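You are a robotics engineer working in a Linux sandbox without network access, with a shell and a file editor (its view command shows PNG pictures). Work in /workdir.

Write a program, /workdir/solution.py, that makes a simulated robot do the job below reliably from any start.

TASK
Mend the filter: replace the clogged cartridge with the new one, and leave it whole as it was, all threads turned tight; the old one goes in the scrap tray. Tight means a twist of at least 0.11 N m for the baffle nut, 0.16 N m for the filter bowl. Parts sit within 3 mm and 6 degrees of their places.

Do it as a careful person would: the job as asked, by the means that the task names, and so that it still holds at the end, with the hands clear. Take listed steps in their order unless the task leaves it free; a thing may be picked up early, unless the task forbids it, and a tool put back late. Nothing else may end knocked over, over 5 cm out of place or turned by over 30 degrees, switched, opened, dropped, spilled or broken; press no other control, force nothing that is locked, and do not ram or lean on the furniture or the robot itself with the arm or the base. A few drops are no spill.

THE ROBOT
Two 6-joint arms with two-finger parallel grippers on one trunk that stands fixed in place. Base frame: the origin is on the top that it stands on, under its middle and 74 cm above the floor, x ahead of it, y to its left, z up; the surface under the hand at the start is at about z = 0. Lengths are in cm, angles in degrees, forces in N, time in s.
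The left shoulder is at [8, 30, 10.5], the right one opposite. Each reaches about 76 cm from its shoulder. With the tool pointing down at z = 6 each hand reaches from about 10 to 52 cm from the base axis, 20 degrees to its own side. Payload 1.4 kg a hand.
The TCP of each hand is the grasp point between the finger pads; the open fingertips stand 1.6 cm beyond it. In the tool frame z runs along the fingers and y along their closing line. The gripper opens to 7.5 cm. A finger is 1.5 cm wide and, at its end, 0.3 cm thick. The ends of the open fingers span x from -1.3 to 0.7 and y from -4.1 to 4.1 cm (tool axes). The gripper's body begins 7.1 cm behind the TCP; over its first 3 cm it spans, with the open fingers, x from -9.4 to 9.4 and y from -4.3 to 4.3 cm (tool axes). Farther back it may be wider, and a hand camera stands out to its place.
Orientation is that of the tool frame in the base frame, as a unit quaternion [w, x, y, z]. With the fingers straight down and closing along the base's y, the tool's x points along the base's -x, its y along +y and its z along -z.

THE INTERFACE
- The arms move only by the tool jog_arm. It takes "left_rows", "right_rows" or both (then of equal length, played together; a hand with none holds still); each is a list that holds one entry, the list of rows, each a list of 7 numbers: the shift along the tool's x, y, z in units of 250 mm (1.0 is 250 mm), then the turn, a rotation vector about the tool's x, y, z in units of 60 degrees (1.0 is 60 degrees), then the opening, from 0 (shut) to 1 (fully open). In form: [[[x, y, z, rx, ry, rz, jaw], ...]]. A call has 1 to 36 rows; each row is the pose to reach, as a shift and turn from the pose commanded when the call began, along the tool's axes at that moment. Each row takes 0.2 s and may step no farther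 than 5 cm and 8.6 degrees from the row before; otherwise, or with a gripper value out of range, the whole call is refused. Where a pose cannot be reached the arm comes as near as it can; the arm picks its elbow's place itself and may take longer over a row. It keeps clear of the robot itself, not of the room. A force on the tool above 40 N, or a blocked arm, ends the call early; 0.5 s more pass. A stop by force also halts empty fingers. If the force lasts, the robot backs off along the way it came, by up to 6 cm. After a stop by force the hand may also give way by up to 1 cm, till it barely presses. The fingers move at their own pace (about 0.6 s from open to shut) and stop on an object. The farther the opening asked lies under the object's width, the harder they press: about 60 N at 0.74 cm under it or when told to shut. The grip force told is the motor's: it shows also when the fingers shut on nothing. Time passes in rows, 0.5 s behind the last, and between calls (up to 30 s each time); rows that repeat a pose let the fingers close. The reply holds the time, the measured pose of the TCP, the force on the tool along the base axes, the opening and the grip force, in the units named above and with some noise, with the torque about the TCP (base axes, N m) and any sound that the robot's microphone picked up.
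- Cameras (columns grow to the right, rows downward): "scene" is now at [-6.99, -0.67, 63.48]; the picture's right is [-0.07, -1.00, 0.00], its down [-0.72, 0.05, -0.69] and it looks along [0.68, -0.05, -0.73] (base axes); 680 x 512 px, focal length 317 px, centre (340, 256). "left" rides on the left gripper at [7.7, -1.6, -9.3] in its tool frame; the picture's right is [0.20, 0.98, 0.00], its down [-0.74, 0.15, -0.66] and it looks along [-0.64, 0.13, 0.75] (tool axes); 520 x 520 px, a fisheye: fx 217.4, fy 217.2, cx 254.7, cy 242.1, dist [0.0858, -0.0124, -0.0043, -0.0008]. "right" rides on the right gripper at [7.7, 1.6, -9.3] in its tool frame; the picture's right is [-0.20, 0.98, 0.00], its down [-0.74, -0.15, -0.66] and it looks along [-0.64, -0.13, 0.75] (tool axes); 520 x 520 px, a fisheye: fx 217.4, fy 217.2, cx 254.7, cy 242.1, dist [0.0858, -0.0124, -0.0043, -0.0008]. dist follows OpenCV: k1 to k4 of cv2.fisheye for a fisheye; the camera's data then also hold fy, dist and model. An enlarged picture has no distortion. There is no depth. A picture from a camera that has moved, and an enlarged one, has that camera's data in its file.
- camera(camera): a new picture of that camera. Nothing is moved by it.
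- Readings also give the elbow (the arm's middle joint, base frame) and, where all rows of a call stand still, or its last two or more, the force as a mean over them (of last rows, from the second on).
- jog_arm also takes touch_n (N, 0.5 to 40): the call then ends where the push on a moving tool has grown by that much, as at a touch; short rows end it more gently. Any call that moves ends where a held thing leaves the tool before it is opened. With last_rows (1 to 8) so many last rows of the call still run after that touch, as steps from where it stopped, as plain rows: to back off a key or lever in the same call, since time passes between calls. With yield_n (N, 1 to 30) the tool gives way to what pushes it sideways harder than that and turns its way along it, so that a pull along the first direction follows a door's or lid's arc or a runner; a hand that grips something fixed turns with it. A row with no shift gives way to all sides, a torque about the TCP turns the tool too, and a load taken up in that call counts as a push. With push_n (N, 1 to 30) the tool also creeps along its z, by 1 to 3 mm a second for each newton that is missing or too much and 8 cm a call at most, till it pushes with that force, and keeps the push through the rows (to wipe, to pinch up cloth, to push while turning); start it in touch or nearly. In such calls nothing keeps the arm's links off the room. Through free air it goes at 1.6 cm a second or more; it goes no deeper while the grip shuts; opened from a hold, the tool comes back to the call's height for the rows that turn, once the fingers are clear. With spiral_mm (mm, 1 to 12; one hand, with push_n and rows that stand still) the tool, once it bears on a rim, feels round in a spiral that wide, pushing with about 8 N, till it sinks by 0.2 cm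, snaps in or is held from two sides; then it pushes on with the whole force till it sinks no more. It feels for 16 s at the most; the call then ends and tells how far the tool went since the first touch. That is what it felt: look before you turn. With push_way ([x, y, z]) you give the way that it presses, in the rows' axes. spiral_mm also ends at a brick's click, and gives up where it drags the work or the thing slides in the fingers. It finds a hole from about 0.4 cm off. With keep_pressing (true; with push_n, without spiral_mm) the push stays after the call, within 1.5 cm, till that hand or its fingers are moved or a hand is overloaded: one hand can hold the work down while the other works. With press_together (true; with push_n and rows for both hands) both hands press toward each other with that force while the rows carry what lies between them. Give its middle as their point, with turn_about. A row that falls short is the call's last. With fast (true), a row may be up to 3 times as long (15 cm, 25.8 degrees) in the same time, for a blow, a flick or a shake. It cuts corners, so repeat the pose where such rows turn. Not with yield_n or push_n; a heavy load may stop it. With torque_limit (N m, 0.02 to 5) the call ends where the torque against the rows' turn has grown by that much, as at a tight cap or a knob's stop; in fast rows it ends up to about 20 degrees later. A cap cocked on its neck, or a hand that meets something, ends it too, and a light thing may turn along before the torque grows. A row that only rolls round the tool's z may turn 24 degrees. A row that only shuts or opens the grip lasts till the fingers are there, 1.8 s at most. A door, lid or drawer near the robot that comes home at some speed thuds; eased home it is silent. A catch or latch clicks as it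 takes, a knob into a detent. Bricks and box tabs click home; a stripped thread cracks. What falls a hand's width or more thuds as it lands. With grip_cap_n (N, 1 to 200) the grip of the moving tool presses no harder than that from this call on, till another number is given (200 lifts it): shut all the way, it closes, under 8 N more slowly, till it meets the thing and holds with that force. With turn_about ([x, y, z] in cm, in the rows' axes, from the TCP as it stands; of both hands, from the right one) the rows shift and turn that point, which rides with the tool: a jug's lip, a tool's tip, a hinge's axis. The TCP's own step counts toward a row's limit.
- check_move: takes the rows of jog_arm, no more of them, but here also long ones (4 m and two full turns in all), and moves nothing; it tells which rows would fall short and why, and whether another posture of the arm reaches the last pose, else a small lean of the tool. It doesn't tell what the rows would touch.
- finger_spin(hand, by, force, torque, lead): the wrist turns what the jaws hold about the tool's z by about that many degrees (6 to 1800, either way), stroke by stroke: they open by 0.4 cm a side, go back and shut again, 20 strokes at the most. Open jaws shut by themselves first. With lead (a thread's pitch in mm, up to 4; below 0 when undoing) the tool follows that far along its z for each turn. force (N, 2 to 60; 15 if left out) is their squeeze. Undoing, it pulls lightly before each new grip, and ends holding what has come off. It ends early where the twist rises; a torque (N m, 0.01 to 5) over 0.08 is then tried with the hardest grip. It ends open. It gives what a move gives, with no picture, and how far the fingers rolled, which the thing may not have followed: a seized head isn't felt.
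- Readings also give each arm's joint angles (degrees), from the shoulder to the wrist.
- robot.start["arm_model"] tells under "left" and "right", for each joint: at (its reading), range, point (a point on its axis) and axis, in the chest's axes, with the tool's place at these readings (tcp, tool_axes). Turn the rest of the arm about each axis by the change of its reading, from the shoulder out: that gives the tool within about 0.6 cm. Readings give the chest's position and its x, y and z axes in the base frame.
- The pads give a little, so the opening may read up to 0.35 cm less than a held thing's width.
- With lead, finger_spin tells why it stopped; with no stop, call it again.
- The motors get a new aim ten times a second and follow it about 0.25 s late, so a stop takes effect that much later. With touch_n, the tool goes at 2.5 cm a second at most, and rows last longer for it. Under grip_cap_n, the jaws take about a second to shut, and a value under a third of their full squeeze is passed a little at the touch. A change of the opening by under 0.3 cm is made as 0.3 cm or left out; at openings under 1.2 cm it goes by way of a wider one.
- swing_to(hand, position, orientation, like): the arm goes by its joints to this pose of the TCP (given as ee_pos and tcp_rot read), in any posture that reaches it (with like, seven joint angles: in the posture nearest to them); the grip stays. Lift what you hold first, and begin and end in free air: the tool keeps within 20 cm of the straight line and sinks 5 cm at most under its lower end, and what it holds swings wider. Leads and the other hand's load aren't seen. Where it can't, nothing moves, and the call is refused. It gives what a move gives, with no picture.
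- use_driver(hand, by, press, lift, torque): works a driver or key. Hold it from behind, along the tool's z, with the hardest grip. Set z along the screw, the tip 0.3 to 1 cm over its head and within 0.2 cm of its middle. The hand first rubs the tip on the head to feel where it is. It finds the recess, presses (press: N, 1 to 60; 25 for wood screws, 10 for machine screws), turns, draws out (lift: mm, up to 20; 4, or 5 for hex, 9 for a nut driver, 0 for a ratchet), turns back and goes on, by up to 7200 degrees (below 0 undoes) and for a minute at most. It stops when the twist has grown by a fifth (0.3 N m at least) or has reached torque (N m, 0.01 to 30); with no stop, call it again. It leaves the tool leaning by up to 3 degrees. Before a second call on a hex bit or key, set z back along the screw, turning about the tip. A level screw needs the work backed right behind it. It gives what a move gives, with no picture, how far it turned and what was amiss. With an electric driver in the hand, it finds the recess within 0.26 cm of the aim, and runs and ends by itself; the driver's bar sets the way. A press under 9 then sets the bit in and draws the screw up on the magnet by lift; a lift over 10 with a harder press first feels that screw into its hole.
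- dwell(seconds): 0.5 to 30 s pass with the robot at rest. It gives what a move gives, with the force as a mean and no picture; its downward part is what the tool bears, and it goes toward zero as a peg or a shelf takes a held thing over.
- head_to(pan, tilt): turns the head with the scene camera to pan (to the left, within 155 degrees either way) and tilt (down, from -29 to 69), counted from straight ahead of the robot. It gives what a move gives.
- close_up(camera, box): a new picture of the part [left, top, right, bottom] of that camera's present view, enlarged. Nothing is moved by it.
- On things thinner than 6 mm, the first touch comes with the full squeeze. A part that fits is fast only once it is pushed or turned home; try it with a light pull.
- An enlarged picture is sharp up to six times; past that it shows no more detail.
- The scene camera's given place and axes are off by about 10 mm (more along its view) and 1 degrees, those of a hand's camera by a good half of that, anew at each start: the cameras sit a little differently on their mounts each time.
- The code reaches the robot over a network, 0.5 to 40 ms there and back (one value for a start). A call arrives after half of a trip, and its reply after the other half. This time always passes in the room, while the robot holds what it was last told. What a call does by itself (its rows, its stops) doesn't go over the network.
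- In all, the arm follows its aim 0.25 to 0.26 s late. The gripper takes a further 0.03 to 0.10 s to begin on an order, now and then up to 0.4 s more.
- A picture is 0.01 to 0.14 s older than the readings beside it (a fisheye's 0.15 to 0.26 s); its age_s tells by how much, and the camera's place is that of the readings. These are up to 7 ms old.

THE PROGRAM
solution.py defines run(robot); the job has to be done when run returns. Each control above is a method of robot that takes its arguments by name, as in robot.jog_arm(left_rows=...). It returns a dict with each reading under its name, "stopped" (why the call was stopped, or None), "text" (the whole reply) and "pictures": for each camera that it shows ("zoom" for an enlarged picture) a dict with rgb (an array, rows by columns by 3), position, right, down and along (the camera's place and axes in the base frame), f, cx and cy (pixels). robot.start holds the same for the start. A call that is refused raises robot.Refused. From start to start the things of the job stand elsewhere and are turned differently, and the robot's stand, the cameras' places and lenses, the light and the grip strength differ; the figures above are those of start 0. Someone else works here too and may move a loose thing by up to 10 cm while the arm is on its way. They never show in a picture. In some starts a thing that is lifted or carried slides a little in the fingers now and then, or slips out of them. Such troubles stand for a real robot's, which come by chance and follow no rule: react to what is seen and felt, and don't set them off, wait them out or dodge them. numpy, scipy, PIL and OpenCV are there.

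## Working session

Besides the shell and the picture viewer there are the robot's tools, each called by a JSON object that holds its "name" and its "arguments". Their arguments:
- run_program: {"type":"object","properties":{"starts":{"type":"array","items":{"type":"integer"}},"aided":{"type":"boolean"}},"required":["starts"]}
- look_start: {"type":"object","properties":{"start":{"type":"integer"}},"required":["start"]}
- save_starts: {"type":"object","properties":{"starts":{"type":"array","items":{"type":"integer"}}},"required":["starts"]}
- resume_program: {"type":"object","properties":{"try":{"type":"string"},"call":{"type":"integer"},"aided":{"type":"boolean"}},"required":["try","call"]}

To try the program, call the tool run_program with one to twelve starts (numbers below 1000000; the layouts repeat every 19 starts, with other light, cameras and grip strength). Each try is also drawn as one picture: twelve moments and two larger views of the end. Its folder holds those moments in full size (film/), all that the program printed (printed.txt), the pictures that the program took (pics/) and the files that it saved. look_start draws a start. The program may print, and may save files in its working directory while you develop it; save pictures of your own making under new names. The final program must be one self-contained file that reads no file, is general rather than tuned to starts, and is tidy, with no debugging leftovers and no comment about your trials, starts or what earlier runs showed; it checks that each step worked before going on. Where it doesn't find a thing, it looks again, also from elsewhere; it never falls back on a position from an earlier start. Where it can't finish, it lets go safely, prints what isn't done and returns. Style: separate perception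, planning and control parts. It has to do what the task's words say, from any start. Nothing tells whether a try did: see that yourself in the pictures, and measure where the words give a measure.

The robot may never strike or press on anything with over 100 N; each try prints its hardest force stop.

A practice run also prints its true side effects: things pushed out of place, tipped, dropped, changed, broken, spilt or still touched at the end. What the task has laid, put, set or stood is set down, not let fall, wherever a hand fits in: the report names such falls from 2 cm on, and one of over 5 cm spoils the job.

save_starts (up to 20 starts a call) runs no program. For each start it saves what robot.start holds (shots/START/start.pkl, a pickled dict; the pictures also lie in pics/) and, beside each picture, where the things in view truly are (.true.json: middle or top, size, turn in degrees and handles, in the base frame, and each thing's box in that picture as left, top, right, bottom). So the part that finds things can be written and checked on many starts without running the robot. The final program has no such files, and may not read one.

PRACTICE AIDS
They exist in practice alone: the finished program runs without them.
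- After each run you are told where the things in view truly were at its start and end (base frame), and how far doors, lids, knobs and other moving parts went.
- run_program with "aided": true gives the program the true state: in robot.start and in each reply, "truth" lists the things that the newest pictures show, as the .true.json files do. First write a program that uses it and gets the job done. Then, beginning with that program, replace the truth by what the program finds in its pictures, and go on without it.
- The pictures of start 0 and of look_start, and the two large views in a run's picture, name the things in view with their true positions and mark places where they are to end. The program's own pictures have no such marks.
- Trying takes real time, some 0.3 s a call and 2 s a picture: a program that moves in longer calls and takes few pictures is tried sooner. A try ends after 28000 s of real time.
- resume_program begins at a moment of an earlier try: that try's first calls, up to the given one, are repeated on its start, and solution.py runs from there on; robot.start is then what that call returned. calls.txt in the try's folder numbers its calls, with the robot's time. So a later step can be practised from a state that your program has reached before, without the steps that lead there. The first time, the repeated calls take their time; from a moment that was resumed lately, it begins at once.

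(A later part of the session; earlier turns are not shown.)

```bash
cd /workdir; ls; wc -l src/*.py; cat dev/build.sh dev/final.sh; cat src/a_head.py src/b_view.py
```

```text
__pycache__
dev
pics
runs
shots
solution.py
src
src_old
src_v1
src_v2
src_v3
src_v4
start0
  117 src/a_head.py
  232 src/b_view.py
  217 src/c_part.py
  119 src/d_arm.py
  204 src/d_plan.py
   68 src/dbg.py
  231 src/e_hand.py
  547 src/f_job.py
 1735 total
#!/bin/bash
cd /workdir/src
cat [a-y]_*.py dbg.py "${@/#//workdir/dev/}" > /workdir/solution.py
python3 -m py_compile /workdir/solution.py
#!/bin/bash
cd /workdir/src
python3 - <<'P'
import glob,re
parts=[re.sub(r'(?m)^\s*debug\w*\(.*\n','',open(f).read().replace('\n\n    debug','\n\n@@    debug')).strip('\n') for f in sorted(glob.glob('[a-y]_*.py'))]
open('/workdir/solution.py','w').write('\n\n\n'.join(parts)+'\n')
P
python3 -m py_compile /workdir/solution.py; grep -n "debug\|@@" /workdir/solution.py
"""Replaces the clogged cartridge of the air filter on the service board.

Lengths are in cm and angles in degrees unless a name says otherwise.  Poses are
4 x 4 matrices in the board frame: its origin lies on the table under the filter,
x runs to the board's far edge and z up.
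"""
import re
from contextlib import contextmanager, suppress
from dataclasses import dataclass
from functools import cached_property
from itertools import chain, combinations, product

import cv2
import numpy as np
from scipy.ndimage import gaussian_filter, map_coordinates
from scipy.spatial.transform import Rotation

BOARD_HALF = (11.0, 25.0)
BOARD_TOP = 0.8
TRAY_HALF = (5.5, 4.25)
TRAY_HEIGHT = 2.8
TRAY_FLOOR = 0.4
FULL_OPENING = 7.5
CAMERA = np.array([7.7, 0.0, -9.3])       # about where a hand camera rides on its tool
FINGERTIP = np.array([0.52, 3.9, 1.44])   # the corner of an open finger that its camera sees
FINGER_SECTIONS = [(1.7, -0.7, 0.45), (-1.0, -3.2, 1.4), (-3.2, -6.0, 2.2), (-5.4, -9.5, 2.9)]   # z, back x, thickness
UP = np.array([0.0, 0.0, 1.0])


class Trouble(Exception):
    """A step of the job that cannot be done."""


class Setback(Trouble):
    """A step that went wrong and may be tried again."""


# ---------------------------------------------------------------- geometry

def rotation(rotvec):
    return cv2.Rodrigues(np.asarray(rotvec, float))[0]


def rotvec_of(matrix):
    return Rotation.from_matrix(matrix[:3, :3]).as_rotvec()


def pose(position=(0, 0, 0), axes=None):
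    matrix = np.eye(4)
    matrix[:3, 3] = position
    if axes is not None:
        matrix[:3, :3] = axes
    return matrix


def inverse(matrix):
    return pose(-matrix[:3, 3] @ matrix[:3, :3], matrix[:3, :3].T)


def transform(matrix, points):
    return np.asarray(points, float) @ matrix[:3, :3].T + matrix[:3, 3]


def unit(vectors):
    return vectors / np.maximum(np.linalg.norm(vectors, axis=-1, keepdims=True), 1e-12)


def nudged(matrix, step):
    """The pose shifted by step[:3] and turned in place by step[3:] (radians)."""
    return pose(matrix[:3, 3] + step[:3], rotation(step[3:]) @ matrix[:3, :3])


def difference(goal, start):
    """The step that nudges start to goal."""
    return np.r_[goal[:3, 3] - start[:3, 3], rotvec_of(goal[:3, :3] @ start[:3, :3].T)]


def raised(matrix, height):
    return pose(height * UP) @ matrix


def upright(position, yaw=0.0):
    return pose(position, rotation(np.radians(yaw) * UP))


def yaw_of(matrix):
    return np.degrees(np.arctan2(-matrix[0, 1], matrix[1, 1]))


def tool_pose(position, yaw, lean):
    """Fingers down, the camera behind the heading yaw, the tips leaning out along it."""
    axes = np.diag([-1.0, 1.0, -1.0]) @ rotation([0.0, -np.radians(lean), 0.0])
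    return upright(position, yaw) @ pose(axes=axes)


def line(start, goal, stride, turn=7.5):
    """Poses from start (left out) to goal, so many centimetres and degrees apart at most."""
    spin = np.radians(yaw_of(goal) - yaw_of(start)) * np.r_[0, 0, 0, UP]
    step = difference(nudged(goal, -spin), start)
    angle = np.degrees(np.linalg.norm(spin) + np.linalg.norm(step[3:]))
    count = int(max(np.linalg.norm(step[:3]) / stride, angle / turn)) + 1
    return [nudged(nudged(start, step * k / count), spin * k / count) for k in range(1, count + 1)]


def is_on_axis(point):
    """Whether a point lies on or over the filter."""
    return np.hypot(*point[:2]) < 1.5


def box_distance(beyond):
    """The signed distance to a box, from how far a point lies beyond each pair of its faces."""
    return np.linalg.norm(np.maximum(beyond, 0), axis=-1) + np.minimum(beyond.max(axis=-1), 0)


def cross_matrix(v):
    return np.array([[0, -v[2], v[1]], [v[2], 0, -v[0]], [-v[1], v[0], 0]])


# -------------------------------------------------------------- perception

class View:
    """A picture with its camera's model and pose."""

    def __init__(self, picture, camera_pose=None):
        self.rgb = picture["rgb"]
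        self.focal = np.array([picture["f"], picture.get("fy", picture["f"])])
        self.centre = np.array([picture["cx"], picture["cy"]]) - 0.5
        self.dist = picture.get("dist")
        axes = np.array([picture["right"], picture["down"], picture["along"]]).T
        self.told = pose(picture["position"], Rotation.from_matrix(axes).as_matrix())
        self.pose = self.told if camera_pose is None else camera_pose
        self.smooth = gaussian_filter(self.rgb.astype(np.float32), (0.8, 0.8, 0)) + 4
        self.hidden = cv2.dilate(np.uint8(self.smooth.max(axis=-1) < 10), np.ones((7, 7))) > 0
        self.board_colour = None

    def pixels(self, in_camera):
        if self.dist is None:
            flat = in_camera[..., :2] / np.maximum(in_camera[..., 2:], 1e-3)
        else:
            radius = np.hypot(in_camera[..., 0], in_camera[..., 1]) + 1e-9
            angle = np.arctan2(radius, in_camera[..., 2])
            bend = np.polyval([*self.dist[::-1], 1.0], np.minimum(angle, 1.4) ** 2)
            flat = in_camera[..., :2] * (angle * bend / radius)[..., None]
        return flat * self.focal + self.centre

    def project(self, points, camera_pose=None):
        camera_pose = self.pose if camera_pose is None else camera_pose
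        return self.pixels(transform(inverse(camera_pose), points))

    def sample(self, pixels):
        """Smoothed colours at these pixels; black outside the picture."""
        where = [pixels[..., 1], pixels[..., 0]]
        return np.stack([map_coordinates(self.smooth[..., c], where, order=1, cval=4.0)
                         for c in range(3)], axis=-1)

    def hide(self, points):
        """Leaves what lies behind the hull of these points out of all fits."""
        pixels = np.int32(np.round(np.clip(self.project(points), -4000, 4000)))
        self.hidden |= cv2.fillConvexPoly(np.zeros(self.hidden.shape, np.uint8), cv2.convexHull(pixels), 1) > 0

    def hide_fingers(self, tool, opening):
        for side in (-1, 1):
            sections = [[(x, side * (opening / 2 + y), z) for x in (back, 0.8) for y in (-0.05, thick)]
                        for z, back, thick in FINGER_SECTIONS]
            for near, far in zip(sections, sections[1:]):
                self.hide(transform(tool, near + far))

    def measure_board_colour(self):
        pixels = self.project(plane_grid((0, 0), 10, 24, BOARD_TOP, 1.0).reshape(-1, 3))
        is_open = map_coordinates(self.hidden, pixels.T[::-1], order=0, cval=1) == 0
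        return np.median(self.sample(pixels[is_open]), axis=0)

    @cached_property
    def tones(self):
        """How light and how warm each pixel is, compared with the board; NaN where hidden."""
        colours = self.smooth / self.board_colour
        tones = np.float32(np.stack([np.log(colours).mean(axis=-1), warmth(colours)], axis=-1))
        tones[self.hidden] = np.nan
        return tones

    def resample(self, points):
        """The picture as it falls on a grid of points."""
        pixels = self.project(points).astype(np.float32)
        return cv2.remap(self.smooth, pixels[..., 0], pixels[..., 1], cv2.INTER_LINEAR,
                         borderValue=(4, 4, 4))


def warmth(colours):
    """About 0 on the board, below -0.4 on the blue table, above 0.7 on the yellow tray."""
    return np.log(colours[..., 0] / colours[..., 2])


def plane_grid(centre, half_x, half_y, height, step):
    x, y = np.meshgrid(np.arange(-half_x, half_x + step / 2, step),
                       np.arange(-half_y, half_y + step / 2, step), indexing="ij")
    return np.stack([centre[0] + x, centre[1] + y, np.full_like(x, height)], axis=-1)


def rectangle(half, height, step):
    """Points along the sides of a level rectangle, and the outward direction at each."""
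    points, outward = [], []
    for axis, sign in product((0, 1), (-1, 1)):
        along = np.arange(-half[1 - axis] + step, half[1 - axis] - 0.8 * step, step)
        side = np.full((len(along), 3), height)
        side[:, axis], side[:, 1 - axis] = sign * half[axis], along
        points.append(side)
        outward.append(np.tile(sign * np.eye(3)[axis], (len(along), 1)))
    return np.vstack(points), np.vstack(outward)


def image_normals(view, points, outward, tangents):
    """Where edge points fall in the picture, and the outward normal of the edge there."""
    pixels = view.project(points)
    along = unit(view.project(points + 0.01 * tangents) - pixels)
    normals = np.c_[along[:, 1], -along[:, 0]]
    away = ((view.project(points + 0.01 * outward) - pixels) * normals).sum(axis=1)
    return pixels, normals * np.where(away < 0, -1.0, 1.0)[:, None]


def peak_offsets(strength, offsets):
    """For each row: the offset of its highest peak, between samples, and that peak's height."""
    rows = np.arange(len(strength))
    best = strength[:, 1:-1].argmax(axis=1) + 1
    before, top, after = (strength[rows, best + k] for k in (-1, 0, 1))
    shift = 0.5 * (before - after) / np.minimum(before - 2 * top + after, -1e-6)
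    is_peak = (before > 0) & (after > 0) & (top >= before) & (top >= after)
    return offsets[best] + np.clip(shift, -1, 1) * (offsets[1] - offsets[0]), top * is_peak


def robust_step(residuals, size, scale, stiffness):
    """One Gauss-Newton step that discounts outliers; also the residuals and the information."""
    now = residuals(np.zeros(size))
    slopes = np.array([(residuals(1e-4 * e) - now) / 1e-4 for e in np.eye(size)]).T
    weights = 1 / (1 + (now / scale) ** 2)
    information = slopes.T @ (slopes * weights[:, None]) + np.diag(stiffness)
    return -np.linalg.solve(information, slopes.T @ (weights * now)), now, information


def fit_edges(view, start, spans):
    """Fits the view's pose to the board's edges, which are sought so many pixels away in each round.

    Returns how many edge points agree (0 if too few), the pose and its covariance.
    """
    view.pose = start
    points, outward = rectangle(BOARD_HALF, BOARD_TOP, 0.5)
    tangents = np.cross(UP, outward)
    for span in spans:
        pixels, normals = image_normals(view, points, outward, tangents)
        offsets = np.arange(-span - 4, span + 4.1, 0.5)
        colours = view.sample(pixels[:, None] + offsets[:, None] * normals[:, None])
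        tint, lit = warmth(colours), colours.max(axis=-1) > 22
        inner, outer = tint[:, :-12], tint[:, 12:]
        is_rim = ((inner > -0.25) & (inner < 0.5) & (outer < inner - 0.22)
                  & lit[:, :-12] & lit[:, 12:])
        fall = (colours[:, 5:-7, 0] - colours[:, 7:-5, 0]) * is_rim
        found, height = peak_offsets(fall, offsets[6:-6])
        seen = height > 4
        if seen.sum() < 40:
            return 0, start, None
        targets = (pixels + found[:, None] * normals)[seen]

        def misses(step):
            moved = view.project(points[seen], nudged(view.pose, step))
            return ((moved - targets) * normals[seen]).sum(axis=1)

        for scale in (span / 2, span / 4, span / 8):
            step, miss, information = robust_step(misses, 6, scale, [1] * 3 + [100] * 3)
            view.pose = nudged(view.pose, step)
    agreeing = (np.abs(miss) < 0.5).sum()
    if agreeing < max(40, 0.6 * seen.sum()):
        return 0, start, None
    return agreeing, view.pose, 0.5 ** 2 * np.linalg.inv(information)


def locate_camera(view, is_rough=False):
    """Sets the view's pose from the board's edges; a rough pose is tried from many sides.

    Returns the covariance of that pose, or None if the edges were not found.
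    """
    tries = [(view.pose, (8, 5, 3, 3))]
    if is_rough:
        shifts = np.random.default_rng(0).normal(size=(24, 6)) * (1, 1, 0.4, 0.025, 0.025, 0.025)
        tries += [(nudged(view.pose, shift), (36, 24, 14, 8, 5, 3, 3)[k % 3:]) for k, shift in enumerate(shifts)]
    _, view.pose, covariance = max((fit_edges(view, *start) for start in tries), key=lambda fit: fit[0])
    return covariance


def find_board(view):
    """The board's pose in the robot's base frame, from a picture of the scene camera."""
    step, centre = 0.5, (36.0, 0.0)
    tint = np.clip(warmth(view.resample(plane_grid(centre, 40, 60, BOARD_TOP, step))), -0.5, -0.1)
    points, outward = rectangle(BOARD_HALF, BOARD_TOP, 0.5)
    best = (-np.inf, None)
    for yaw in np.arange(-30, 31, 3):
        turn = rotation(np.radians(yaw) * UP)
        kernel = np.zeros((101, 131), np.float32)
        for side in (-1, 1):
            cells = np.round((points + side * outward) @ turn.T / step).astype(int)
            np.add.at(kernel, (cells[:, 0] + 50, cells[:, 1] + 65), -side)
        score = cv2.filter2D(tint, -1, kernel)
        i, j = np.unravel_index(score.argmax(), score.shape)
        if score[i, j] > best[0]:
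            best = (score[i, j], pose([centre[0] - 40 + i * step, -60 + j * step, 0], turn))
    view.pose = inverse(best[1]) @ view.told
    if locate_camera(view, is_rough=True) is None:
        return None
    tilted = view.told @ inverse(view.pose)
    sight = tilted[:3, 3] - view.told[:3, 3]
    foot = view.told[:3, 3] - sight * view.told[2, 3] / sight[2]
    return pose(foot, rotation(np.arctan2(tilted[1, 0], tilted[0, 0]) * UP))


def find_camera_mount(view):
    """The hand camera's pose on the tool, from the tips of the open fingers.

    The view's pose must be the nominal mount.  Returns None if the tips do not agree.
    """
    camera, middle = view.pose[:3, 3], FINGERTIP * [1, 0, 1]
    across = np.array([0.0, 1.0, 0.0])
    onward = np.cross(across, unit((middle - camera) * [1, 0, 1]))
    a, b = np.meshgrid(np.arange(-256, 256) * 0.025, np.arange(80, -88, -1) * 0.025)
    grid = middle + a[..., None] * across + b[..., None] * onward
    brightness = view.resample(grid).max(axis=-1)
    sights = []
    for half in (np.s_[:, :256], np.s_[:, 256:]):
        patch = brightness[half]
        level = (np.percentile(patch[-25:], 12) + np.median(patch[:70])) / 2
        for _ in range(2):
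            dark = cv2.morphologyEx(np.uint8(patch < level), cv2.MORPH_OPEN, np.ones((5, 5)))
            count, labels = cv2.connectedComponents(dark)
            sizes = np.bincount(labels[-1], minlength=count)[1:]
            if not sizes.any():
                return None
            rows, columns = np.nonzero(labels == sizes.argmax() + 1)
            top = rows.min()
            tip, shank = rows < top + 8, (rows > top + 10) & (rows < top + 25)
            column = int(columns[tip].mean())
            if top < 15 or not shank.any() or not 15 <= column <= 240:
                return None
            level = (np.median(patch[rows[shank], columns[shank]])
                     + np.median(patch[top - 14:top - 5, column - 15:column + 15])) / 2
        sights.append(unit(grid[half][rows[tip], columns[tip]].mean(axis=0) - camera))
    tips = [FINGERTIP * [1, -1, 1], FINGERTIP]
    crosswise = [np.eye(3) - np.outer(sight, sight) for sight in sights]
    place = np.linalg.solve(sum(crosswise), sum(m @ tip for m, tip in zip(crosswise, tips)))
    if np.linalg.norm(crosswise[0] @ (place - tips[0])) > 0.09 or np.linalg.norm(place - camera) > 3:
        return None
    return pose(place, view.pose[:3, :3])
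```

```bash
cd /workdir; cat src/c_part.py src/d_arm.py
```

```text
# A tone: how light and how warm a surface is beside the board, and the spread of each.
BLUE = (-0.55, -0.8, 0.3, 0.25)
CLEAR = (0.0, -0.26, 0.3, 0.1)
BLACK = (-1.15, -0.42, 0.3, 0.3)
BROWN = (-0.65, 0.25, 0.35, 0.15)
LIT_BROWN = (-0.25, 0.25, 0.5, 0.3)
WHITE = (0.0, -0.1, 1.0, 0.06)
LIT_WHITE = (0.4, -0.1, 0.5, 0.12)
YELLOW = (-0.35, 0.8, 0.6, 0.28)
ANY = (0.0, 0.0, np.inf, np.inf)
EDGE_CONTRAST = (0.1, 0.06)


@dataclass(frozen=True, eq=False)
class Part:
    """A round part: cylinders (radius, foot, top, tone) on its own z axis, and how it is held."""
    name: str
    cylinders: tuple
    seat: float             # the height of its foot in the finished filter
    hold: float             # how far above its foot it is gripped
    depth: float            # how far beyond the TCP the fingers take it
    width: float            # the opening that the gripper reads on it
    squeeze: float          # N
    score: float            # the least outline score at which it counts as seen
    bore: tuple = ()        # the radius of a dark hole in its top, and the tone round that

    @property
    def radius(self):
        return max(cylinder[0] for cylinder in self.cylinders)

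    @property
    def height(self):
        return max(cylinder[2] for cylinder in self.cylinders)

    @property
    def slack(self):
        """How far it can slide down before it leaves the fingers."""
        return max(top for radius, _, top, _ in self.cylinders if radius > 1) - self.hold - self.depth + 1.9

    def rims(self):
        """Points round the foot and the top of each cylinder."""
        angles = np.linspace(0, 2 * np.pi, 12, endpoint=False)
        return np.array([(radius * np.cos(angle), radius * np.sin(angle), height)
                         for radius, foot, top, _ in self.cylinders for height in (foot, top) for angle in angles])

    def distance(self, points):
        beyond = np.c_[np.hypot(points[:, 0], points[:, 1]), np.abs(points[:, 2] - self.height / 2)]
        return box_distance(beyond - (self.radius, self.height / 2))

    def outline(self, eyes):
        """The silhouette seen from each eye: points, the outward directions, the tones inside."""
        points, outward, tones = [], [], []
        bearing = np.arctan2(eyes[:, 1:2], eyes[:, 0:1])
        distance, level = np.hypot(eyes[:, 1:2], eyes[:, 0:1]), eyes[:, 2:]
        spread = np.linspace(-0.94, 0.94, 14)

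        def add(radius, angles, heights, sideways, upward, tone):
            angles, heights, upward = np.broadcast_arrays(bearing + angles, heights, upward)
            cos, sin = np.cos(angles), np.sin(angles)
            points.append(np.stack([radius * cos, radius * sin, heights], axis=-1))
            outward.append(np.stack([sideways * cos, sideways * sin, upward], axis=-1))
            tones.extend([tone] * angles.shape[1])

        for radius, foot, top, tone in self.cylinders:
            graze = np.arccos(np.minimum(radius / distance, 0.999))
            count = int(np.clip(5 * (top - foot) / radius, 1, 12))
            for side in (-1, 1):
                add(radius, side * graze, foot + (top - foot) * (np.arange(count) + 0.5) / count, 1, 0, tone)
            for height, upward in ((foot, -1), (top, 1)):
                if height in (0, self.height):
                    is_cap_seen = upward * (level - height) > 0
                    angles = np.where(is_cap_seen, np.pi + spread * (np.pi - graze), spread * graze)
                    add(radius, angles, height, 1, upward, tone)
        add(radius, spread * graze, self.height, 1, -1, ANY)
        if self.bore:
            add(self.bore[0], np.linspace(0, 2 * np.pi, 24, endpoint=False), self.height, -1, 0, self.bore[1])
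        return np.concatenate(points, axis=1), np.concatenate(outward, axis=1), np.array(tones)


class Tray:
    """The scrap tray, an open box with its long side along its own x."""
    name = "scrap tray"
    height = TRAY_HEIGHT
    radius = TRAY_HALF[0]
    score = 0.5

    @staticmethod
    def rims():
        return np.vstack([rectangle(TRAY_HALF, height, 0.7)[0] for height in (0.0, TRAY_HEIGHT)])

    @staticmethod
    def distance(points):
        from_wall = np.abs(box_distance(np.abs(points[:, :2]) - TRAY_HALF) + 0.15) - 0.15
        return box_distance(np.c_[from_wall, points[:, 2] - TRAY_HEIGHT])

    @staticmethod
    def outline(eyes):
        points, outward = rectangle(TRAY_HALF, 0.0, 1.0)
        is_far = ((eyes[:, None] - points) * outward).sum(axis=-1, keepdims=True) < 0
        points = points + np.where(is_far, TRAY_HEIGHT * UP, -0.3 * outward)
        return points, outward + (2 * is_far - 1) * UP, np.tile(YELLOW, (len(outward), 1))


GUARD = Part("bowl guard", ((2.6, 0.0, 5.8, BLUE),),
             seat=5.0, hold=4.1, depth=0.6, width=5.1, squeeze=30, score=0.3)
BOWL = Part("filter bowl", ((1.97, 0.0, 0.6, CLEAR), (2.2, 0.6, 6.3, CLEAR),
                            (0.66, 8.15, 8.6, BLACK), (0.38, 8.6, 9.4, BLACK)),
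            seat=4.3, hold=3.7, depth=0.6, width=4.3, squeeze=25, score=0.25)
NUT = Part("baffle nut", ((1.6, 0.0, 0.3, BLACK), (1.22, 0.3, 1.5, BLACK)),
           seat=8.3, hold=1.3, depth=1.1, width=2.4, squeeze=28, score=0.3)
OLD = Part("clogged cartridge", ((1.3, 0.0, 3.4, BROWN),),
           seat=4.9, hold=2.3, depth=0.6, width=2.55, squeeze=15, score=0.22, bore=(0.75, LIT_BROWN))
NEW = Part("new cartridge", ((1.3, 0.0, 3.4, WHITE),),
           seat=4.9, hold=2.3, depth=0.6, width=2.55, squeeze=15, score=0.27, bore=(0.75, LIT_WHITE))
TRAY = Tray()


def outline_scores(view, part, poses, gap, edges=0.0):
    """For each pose of the part: how well its outline shows, from -1 to 1.

    The tones are compared gap centimetres inside and outside the outline.  edges is the
    share that any edge along the outline earns, whatever its tones.
    """
    to_camera = inverse(view.pose) @ poses
    turns, shifts = to_camera[:, :3, :3], to_camera[:, :3, 3]
    points, outward, tones = part.outline(-np.einsum("nij,ni->nj", turns, shifts))
    points = points @ turns.transpose(0, 2, 1) + shifts[:, None]
    outward, sight = outward @ turns.transpose(0, 2, 1), unit(points)
    outward = unit(outward - sight * (outward * sight).sum(axis=-1, keepdims=True))

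    def tones_at(direction):
        pixels = np.float32(view.pixels(points + gap * direction))
        return cv2.remap(view.tones, pixels, None, cv2.INTER_LINEAR, borderValue=(np.nan, np.nan))

    def unlikeness(seen):
        return np.minimum(np.linalg.norm((seen - tones[:, :2]) / tones[:, 2:], axis=-1), 3.0)

    inside, outside = tones_at(-outward), tones_at(outward)
    contrast = np.tanh(unlikeness(outside) - unlikeness(inside))
    if edges:
        along = np.cross(sight, outward)
        across, lengthwise = (np.linalg.norm(change / EDGE_CONTRAST, axis=-1)
                              for change in (outside - inside, tones_at(along) - tones_at(-along)))
        sharpness = (across - lengthwise) / (across + 1)
        contrast = (1 - edges) * contrast + edges * sharpness
    return np.nansum(contrast, axis=1) / np.maximum(np.isfinite(contrast).sum(axis=1), 0.6 * len(tones))


def fit_part(view, part, start, spans, pivot=(0, 0, 0), edges=0.4):
    """The pose near start where the part's outline shows best, and its score.

    spans tells how far it may lie off along its own axes and be turned about them.
    """
    spans = np.array(spans, float)
    lever = np.array([1, 1, 1, *[np.radians(max(part.height / 2, part.radius))] * 3])
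    pixel = np.linalg.norm(start[:3, 3] - view.pose[:3, 3]) / view.focal[0]
    finest = max(0.05, 0.02 * part.radius, 1.3 * pixel)
    chance = np.random.default_rng(0)
    steps = np.vstack([0 * spans, chance.uniform(-1, 1, (300 * np.count_nonzero(spans), 6)) * spans])
    for gap in np.maximum([0.2, 0.15, 0.11, 0.08, 0.06, 0, 0, 0], finest):
        poses = np.tile(np.eye(4), (len(steps), 1, 1))
        poses[:, :3, :3] = Rotation.from_rotvec(steps[:, 3:], degrees=True).as_matrix()
        poses[:, :3, 3] = steps[:, :3] + pivot - poses[:, :3, :3] @ pivot
        poses = start @ poses
        scores = outline_scores(view, part, poses, gap, edges)
        order = np.argsort(-scores)
        best = steps[order[:24]]
        scatter = np.cov(best.T) + np.diag((spans > 0) * (0.15 * gap / lever) ** 2)
        fresh = best[chance.integers(0, 12, 300)] + chance.multivariate_normal(np.zeros(6), scatter, 300)
        steps = np.vstack([best, 0 * spans, np.clip(fresh, -spans, spans)])
    return poses[order[0]], scores[order[0]]


def search_part(view, part, stances, spots):
    """The best pose of the part in one of these stances on one of these spots, and its score."""
    candidates = []
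    for stance in stances:
        poses = np.tile(stance, (len(spots), 1, 1))
        poses[:, :3, 3] += spots
        scores = outline_scores(view, part, poses, 0.25 * np.sqrt(part.radius))
        candidates += [(scores[k], poses[k]) for k in np.argsort(-scores)[:4]]
    candidates.sort(key=lambda candidate: -candidate[0])
    fits = [fit_part(view, part, start, (0, 0, 0.2, 0, 0, 0) if is_on_axis(start[:3, 3]) else level_spans(part, start, 0.6))
            for _, start in candidates[:4]]
    return max(fits, key=lambda fit: fit[1])


def level_spans(part, part_pose, shift):
    """The spans of a fit in which the part only slides and turns on what it rests on."""
    upward = np.abs(part_pose[2, :3]) > 0.7
    shows_turn = part is TRAY or not upward[2]
    return [*(shift * ~upward), *(12 * upward * shows_turn)]


def slide_of(view, part, expected):
    """How far a held part hangs below the pose expected of it, or None if it does not show."""
    reach = part.slack / 2 + 0.3
    place, score = fit_part(view, part, raised(expected, 0.3 - reach), (0.1, 0.1, reach, 0, 0, 0), edges=0.6)
    debug_hold(view, part, expected, place, score)
    return expected[2, 3] - place[2, 3] if score > part.score else None


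def head_rise(before, after):
    """How far the filter's head has risen between two pictures of one camera."""
    angles = np.linspace(-1.2, 1.2, 90) + np.arctan2(before.pose[1, 3], before.pose[0, 3])
    ring = np.c_[np.cos(angles), np.sin(angles), 0 * angles]
    ring *= 2.6 / np.abs(ring).max(axis=1, keepdims=True)
    wall = ring[:, None] + np.linspace(2.7, 4.4, 24)[:, None] * UP

    def texture(view, rise):
        light = np.log(view.resample(wall + rise * UP).sum(axis=-1))
        return unit((light - light.mean(axis=1, keepdims=True)).ravel())

    rises = np.arange(-0.3, 1.2, 0.025)
    return rises[np.argmax([texture(before, 0) @ texture(after, rise) for rise in rises])]

# ---------------------------------------------------------------- planning

class Kinematics:
    """One arm's joints, placed in the board frame."""

    MOVING = [0, 1, 3, 4, 5, 6]
    STIFFNESS = np.array([300, 300, 300, 18, 13, 13])   # N m per radian

    def __init__(self, model, chest):
        self.home = np.radians(model["at"])[self.MOVING]
        self.low, self.high = np.radians(model["range"])[self.MOVING].T
        self.points = transform(chest, model["point"])[self.MOVING]
        self.axes = unit(np.array(model["axis"])[self.MOVING] @ chest[:3, :3].T)
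        tool_axes = Rotation.from_matrix(np.array(model["tool_axes"]).T).as_matrix()
        self.tool = chest @ pose(model["tcp"], tool_axes)

    def forward(self, joints):
        """The tool's pose and the Jacobian at these joint angles (radians)."""
        link, points, axes = np.eye(4), np.empty((6, 3)), np.empty((6, 3))
        for i, (point, axis) in enumerate(zip(self.points, self.axes)):
            points[i], axes[i] = transform(link, point), link[:3, :3] @ axis
            turn = rotation(axis * (joints[i] - self.home[i]))
            link = link @ pose(point - turn @ point, turn)
        tool = link @ self.tool
        return tool, np.vstack([np.cross(axes, tool[:3, 3] - points).T, axes.T])

    def solve(self, goal, joints):
        """The joint angles for a pose, from a guess and without regard to their ranges."""
        weights = np.array([1, 1, 1, 20, 20, 20])
        for _ in range(40):
            tool, jacobian = self.forward(joints)
            miss, jacobian = difference(goal, tool) * weights, jacobian * weights[:, None]
            if np.linalg.norm(miss) < 0.01:
                return joints
            step = jacobian.T @ np.linalg.solve(jacobian @ jacobian.T + 0.3 * np.eye(6), miss)
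            joints = joints + step * min(1.0, 0.5 / np.abs(step).max())
        return None

    def heading(self, point):
        """The yaw of the way from the shoulder to a point."""
        x, y, _ = point - self.points[0]
        return np.degrees(np.arctan2(y, x))

    def margin(self, goal):
        """How far a pose keeps from the joints' limits, a stretched elbow and the arm's own stand; 1 is ample."""
        guess = self.home.copy()
        guess[0] = np.radians(self.heading(goal[:3, 3] - 22 * goal[:3, 2])) * self.axes[0, 2]
        joints = self.solve(goal, guess)
        if joints is None:
            return -9.0
        from_stand = np.linalg.norm((transform(goal, CAMERA) - self.points[0])[:2])
        from_limits = np.degrees(min(*(joints - self.low), *(self.high - joints), joints[2] - 0.7))
        return min(from_limits / 10, (from_stand - 11) / 3)

    def strained(self, reading, joints, force):
        """The command under which the soft joints make the tool exert a force at this reading."""
        tool, jacobian = self.forward(joints)
        return reading @ inverse(tool) @ self.forward(joints + force @ jacobian[:3] / 100 / self.STIFFNESS)[0]


@dataclass(eq=False)
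class Posture:
    """An arm's joints at one moment, and how the tool answers there to errors of the joints and the stand."""
    joints: np.ndarray
    moves: int
    by_joints: np.ndarray
    by_stand: np.ndarray

    @classmethod
    def of(cls, arm, joints, moves):
        tool, jacobian = arm.forward(joints)
        stand = np.block([[np.eye(3), -cross_matrix(tool[:3, 3])], [np.zeros((3, 3)), np.eye(3)]])
        return cls(joints, moves, jacobian, stand * [1.5, 1.5, 0.3, 0.005, 0.005, 0.02])

    def gap(self, other):
        return np.degrees(np.linalg.norm(self.joints - other.joints))

    def covariance(self, other):
        """How the tool's error in this posture goes with that in another."""
        gap, age = self.gap(other), abs(self.moves - other.moves)
        spread = (2.0 ** 2 + 0.5 ** 2 * np.exp(-0.5 * (gap / 60) ** 2)
                  + 0.2 ** 2 * np.exp(-0.5 * (gap / 20) ** 2) * 0.85 ** age)
        return (spread * np.radians(1) ** 2 * self.by_joints @ other.by_joints.T
                + (1 + 0.03 * 0.995 ** age) * self.by_stand @ other.by_stand.T)


@dataclass(eq=False)
class Fix:
    """A measurement: in this posture, slopes times the tool's error gave these values."""
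    posture: Posture
    slopes: np.ndarray
    values: np.ndarray
    noise: np.ndarray

    def repeats(self, other):
        return len(self.values) == len(other.values) and self.posture.gap(other.posture) < 2


class PoseError:
    """How far the tool truly lies from its reading: a Gaussian process over the postures."""

    def __init__(self):
        self.fixes = []
        self.weights = []

    def learn(self, new):
        self.fixes = [fix for fix in self.fixes if not new.repeats(fix)][-39:] + [new]
        gram = np.block([[a.slopes @ a.posture.covariance(b.posture) @ b.slopes.T + (a.noise if a is b else 0)
                          for b in self.fixes] for a in self.fixes])
        weights = np.linalg.solve(gram, np.concatenate([fix.values for fix in self.fixes]))
        shares = np.split(weights, np.cumsum([len(fix.values) for fix in self.fixes]))
        self.weights = [share @ fix.slopes for fix, share in zip(self.fixes, shares)]

    def predict(self, posture):
        return sum((posture.covariance(fix.posture) @ weight for fix, weight in zip(self.fixes, self.weights)),
                   np.zeros(6))
```

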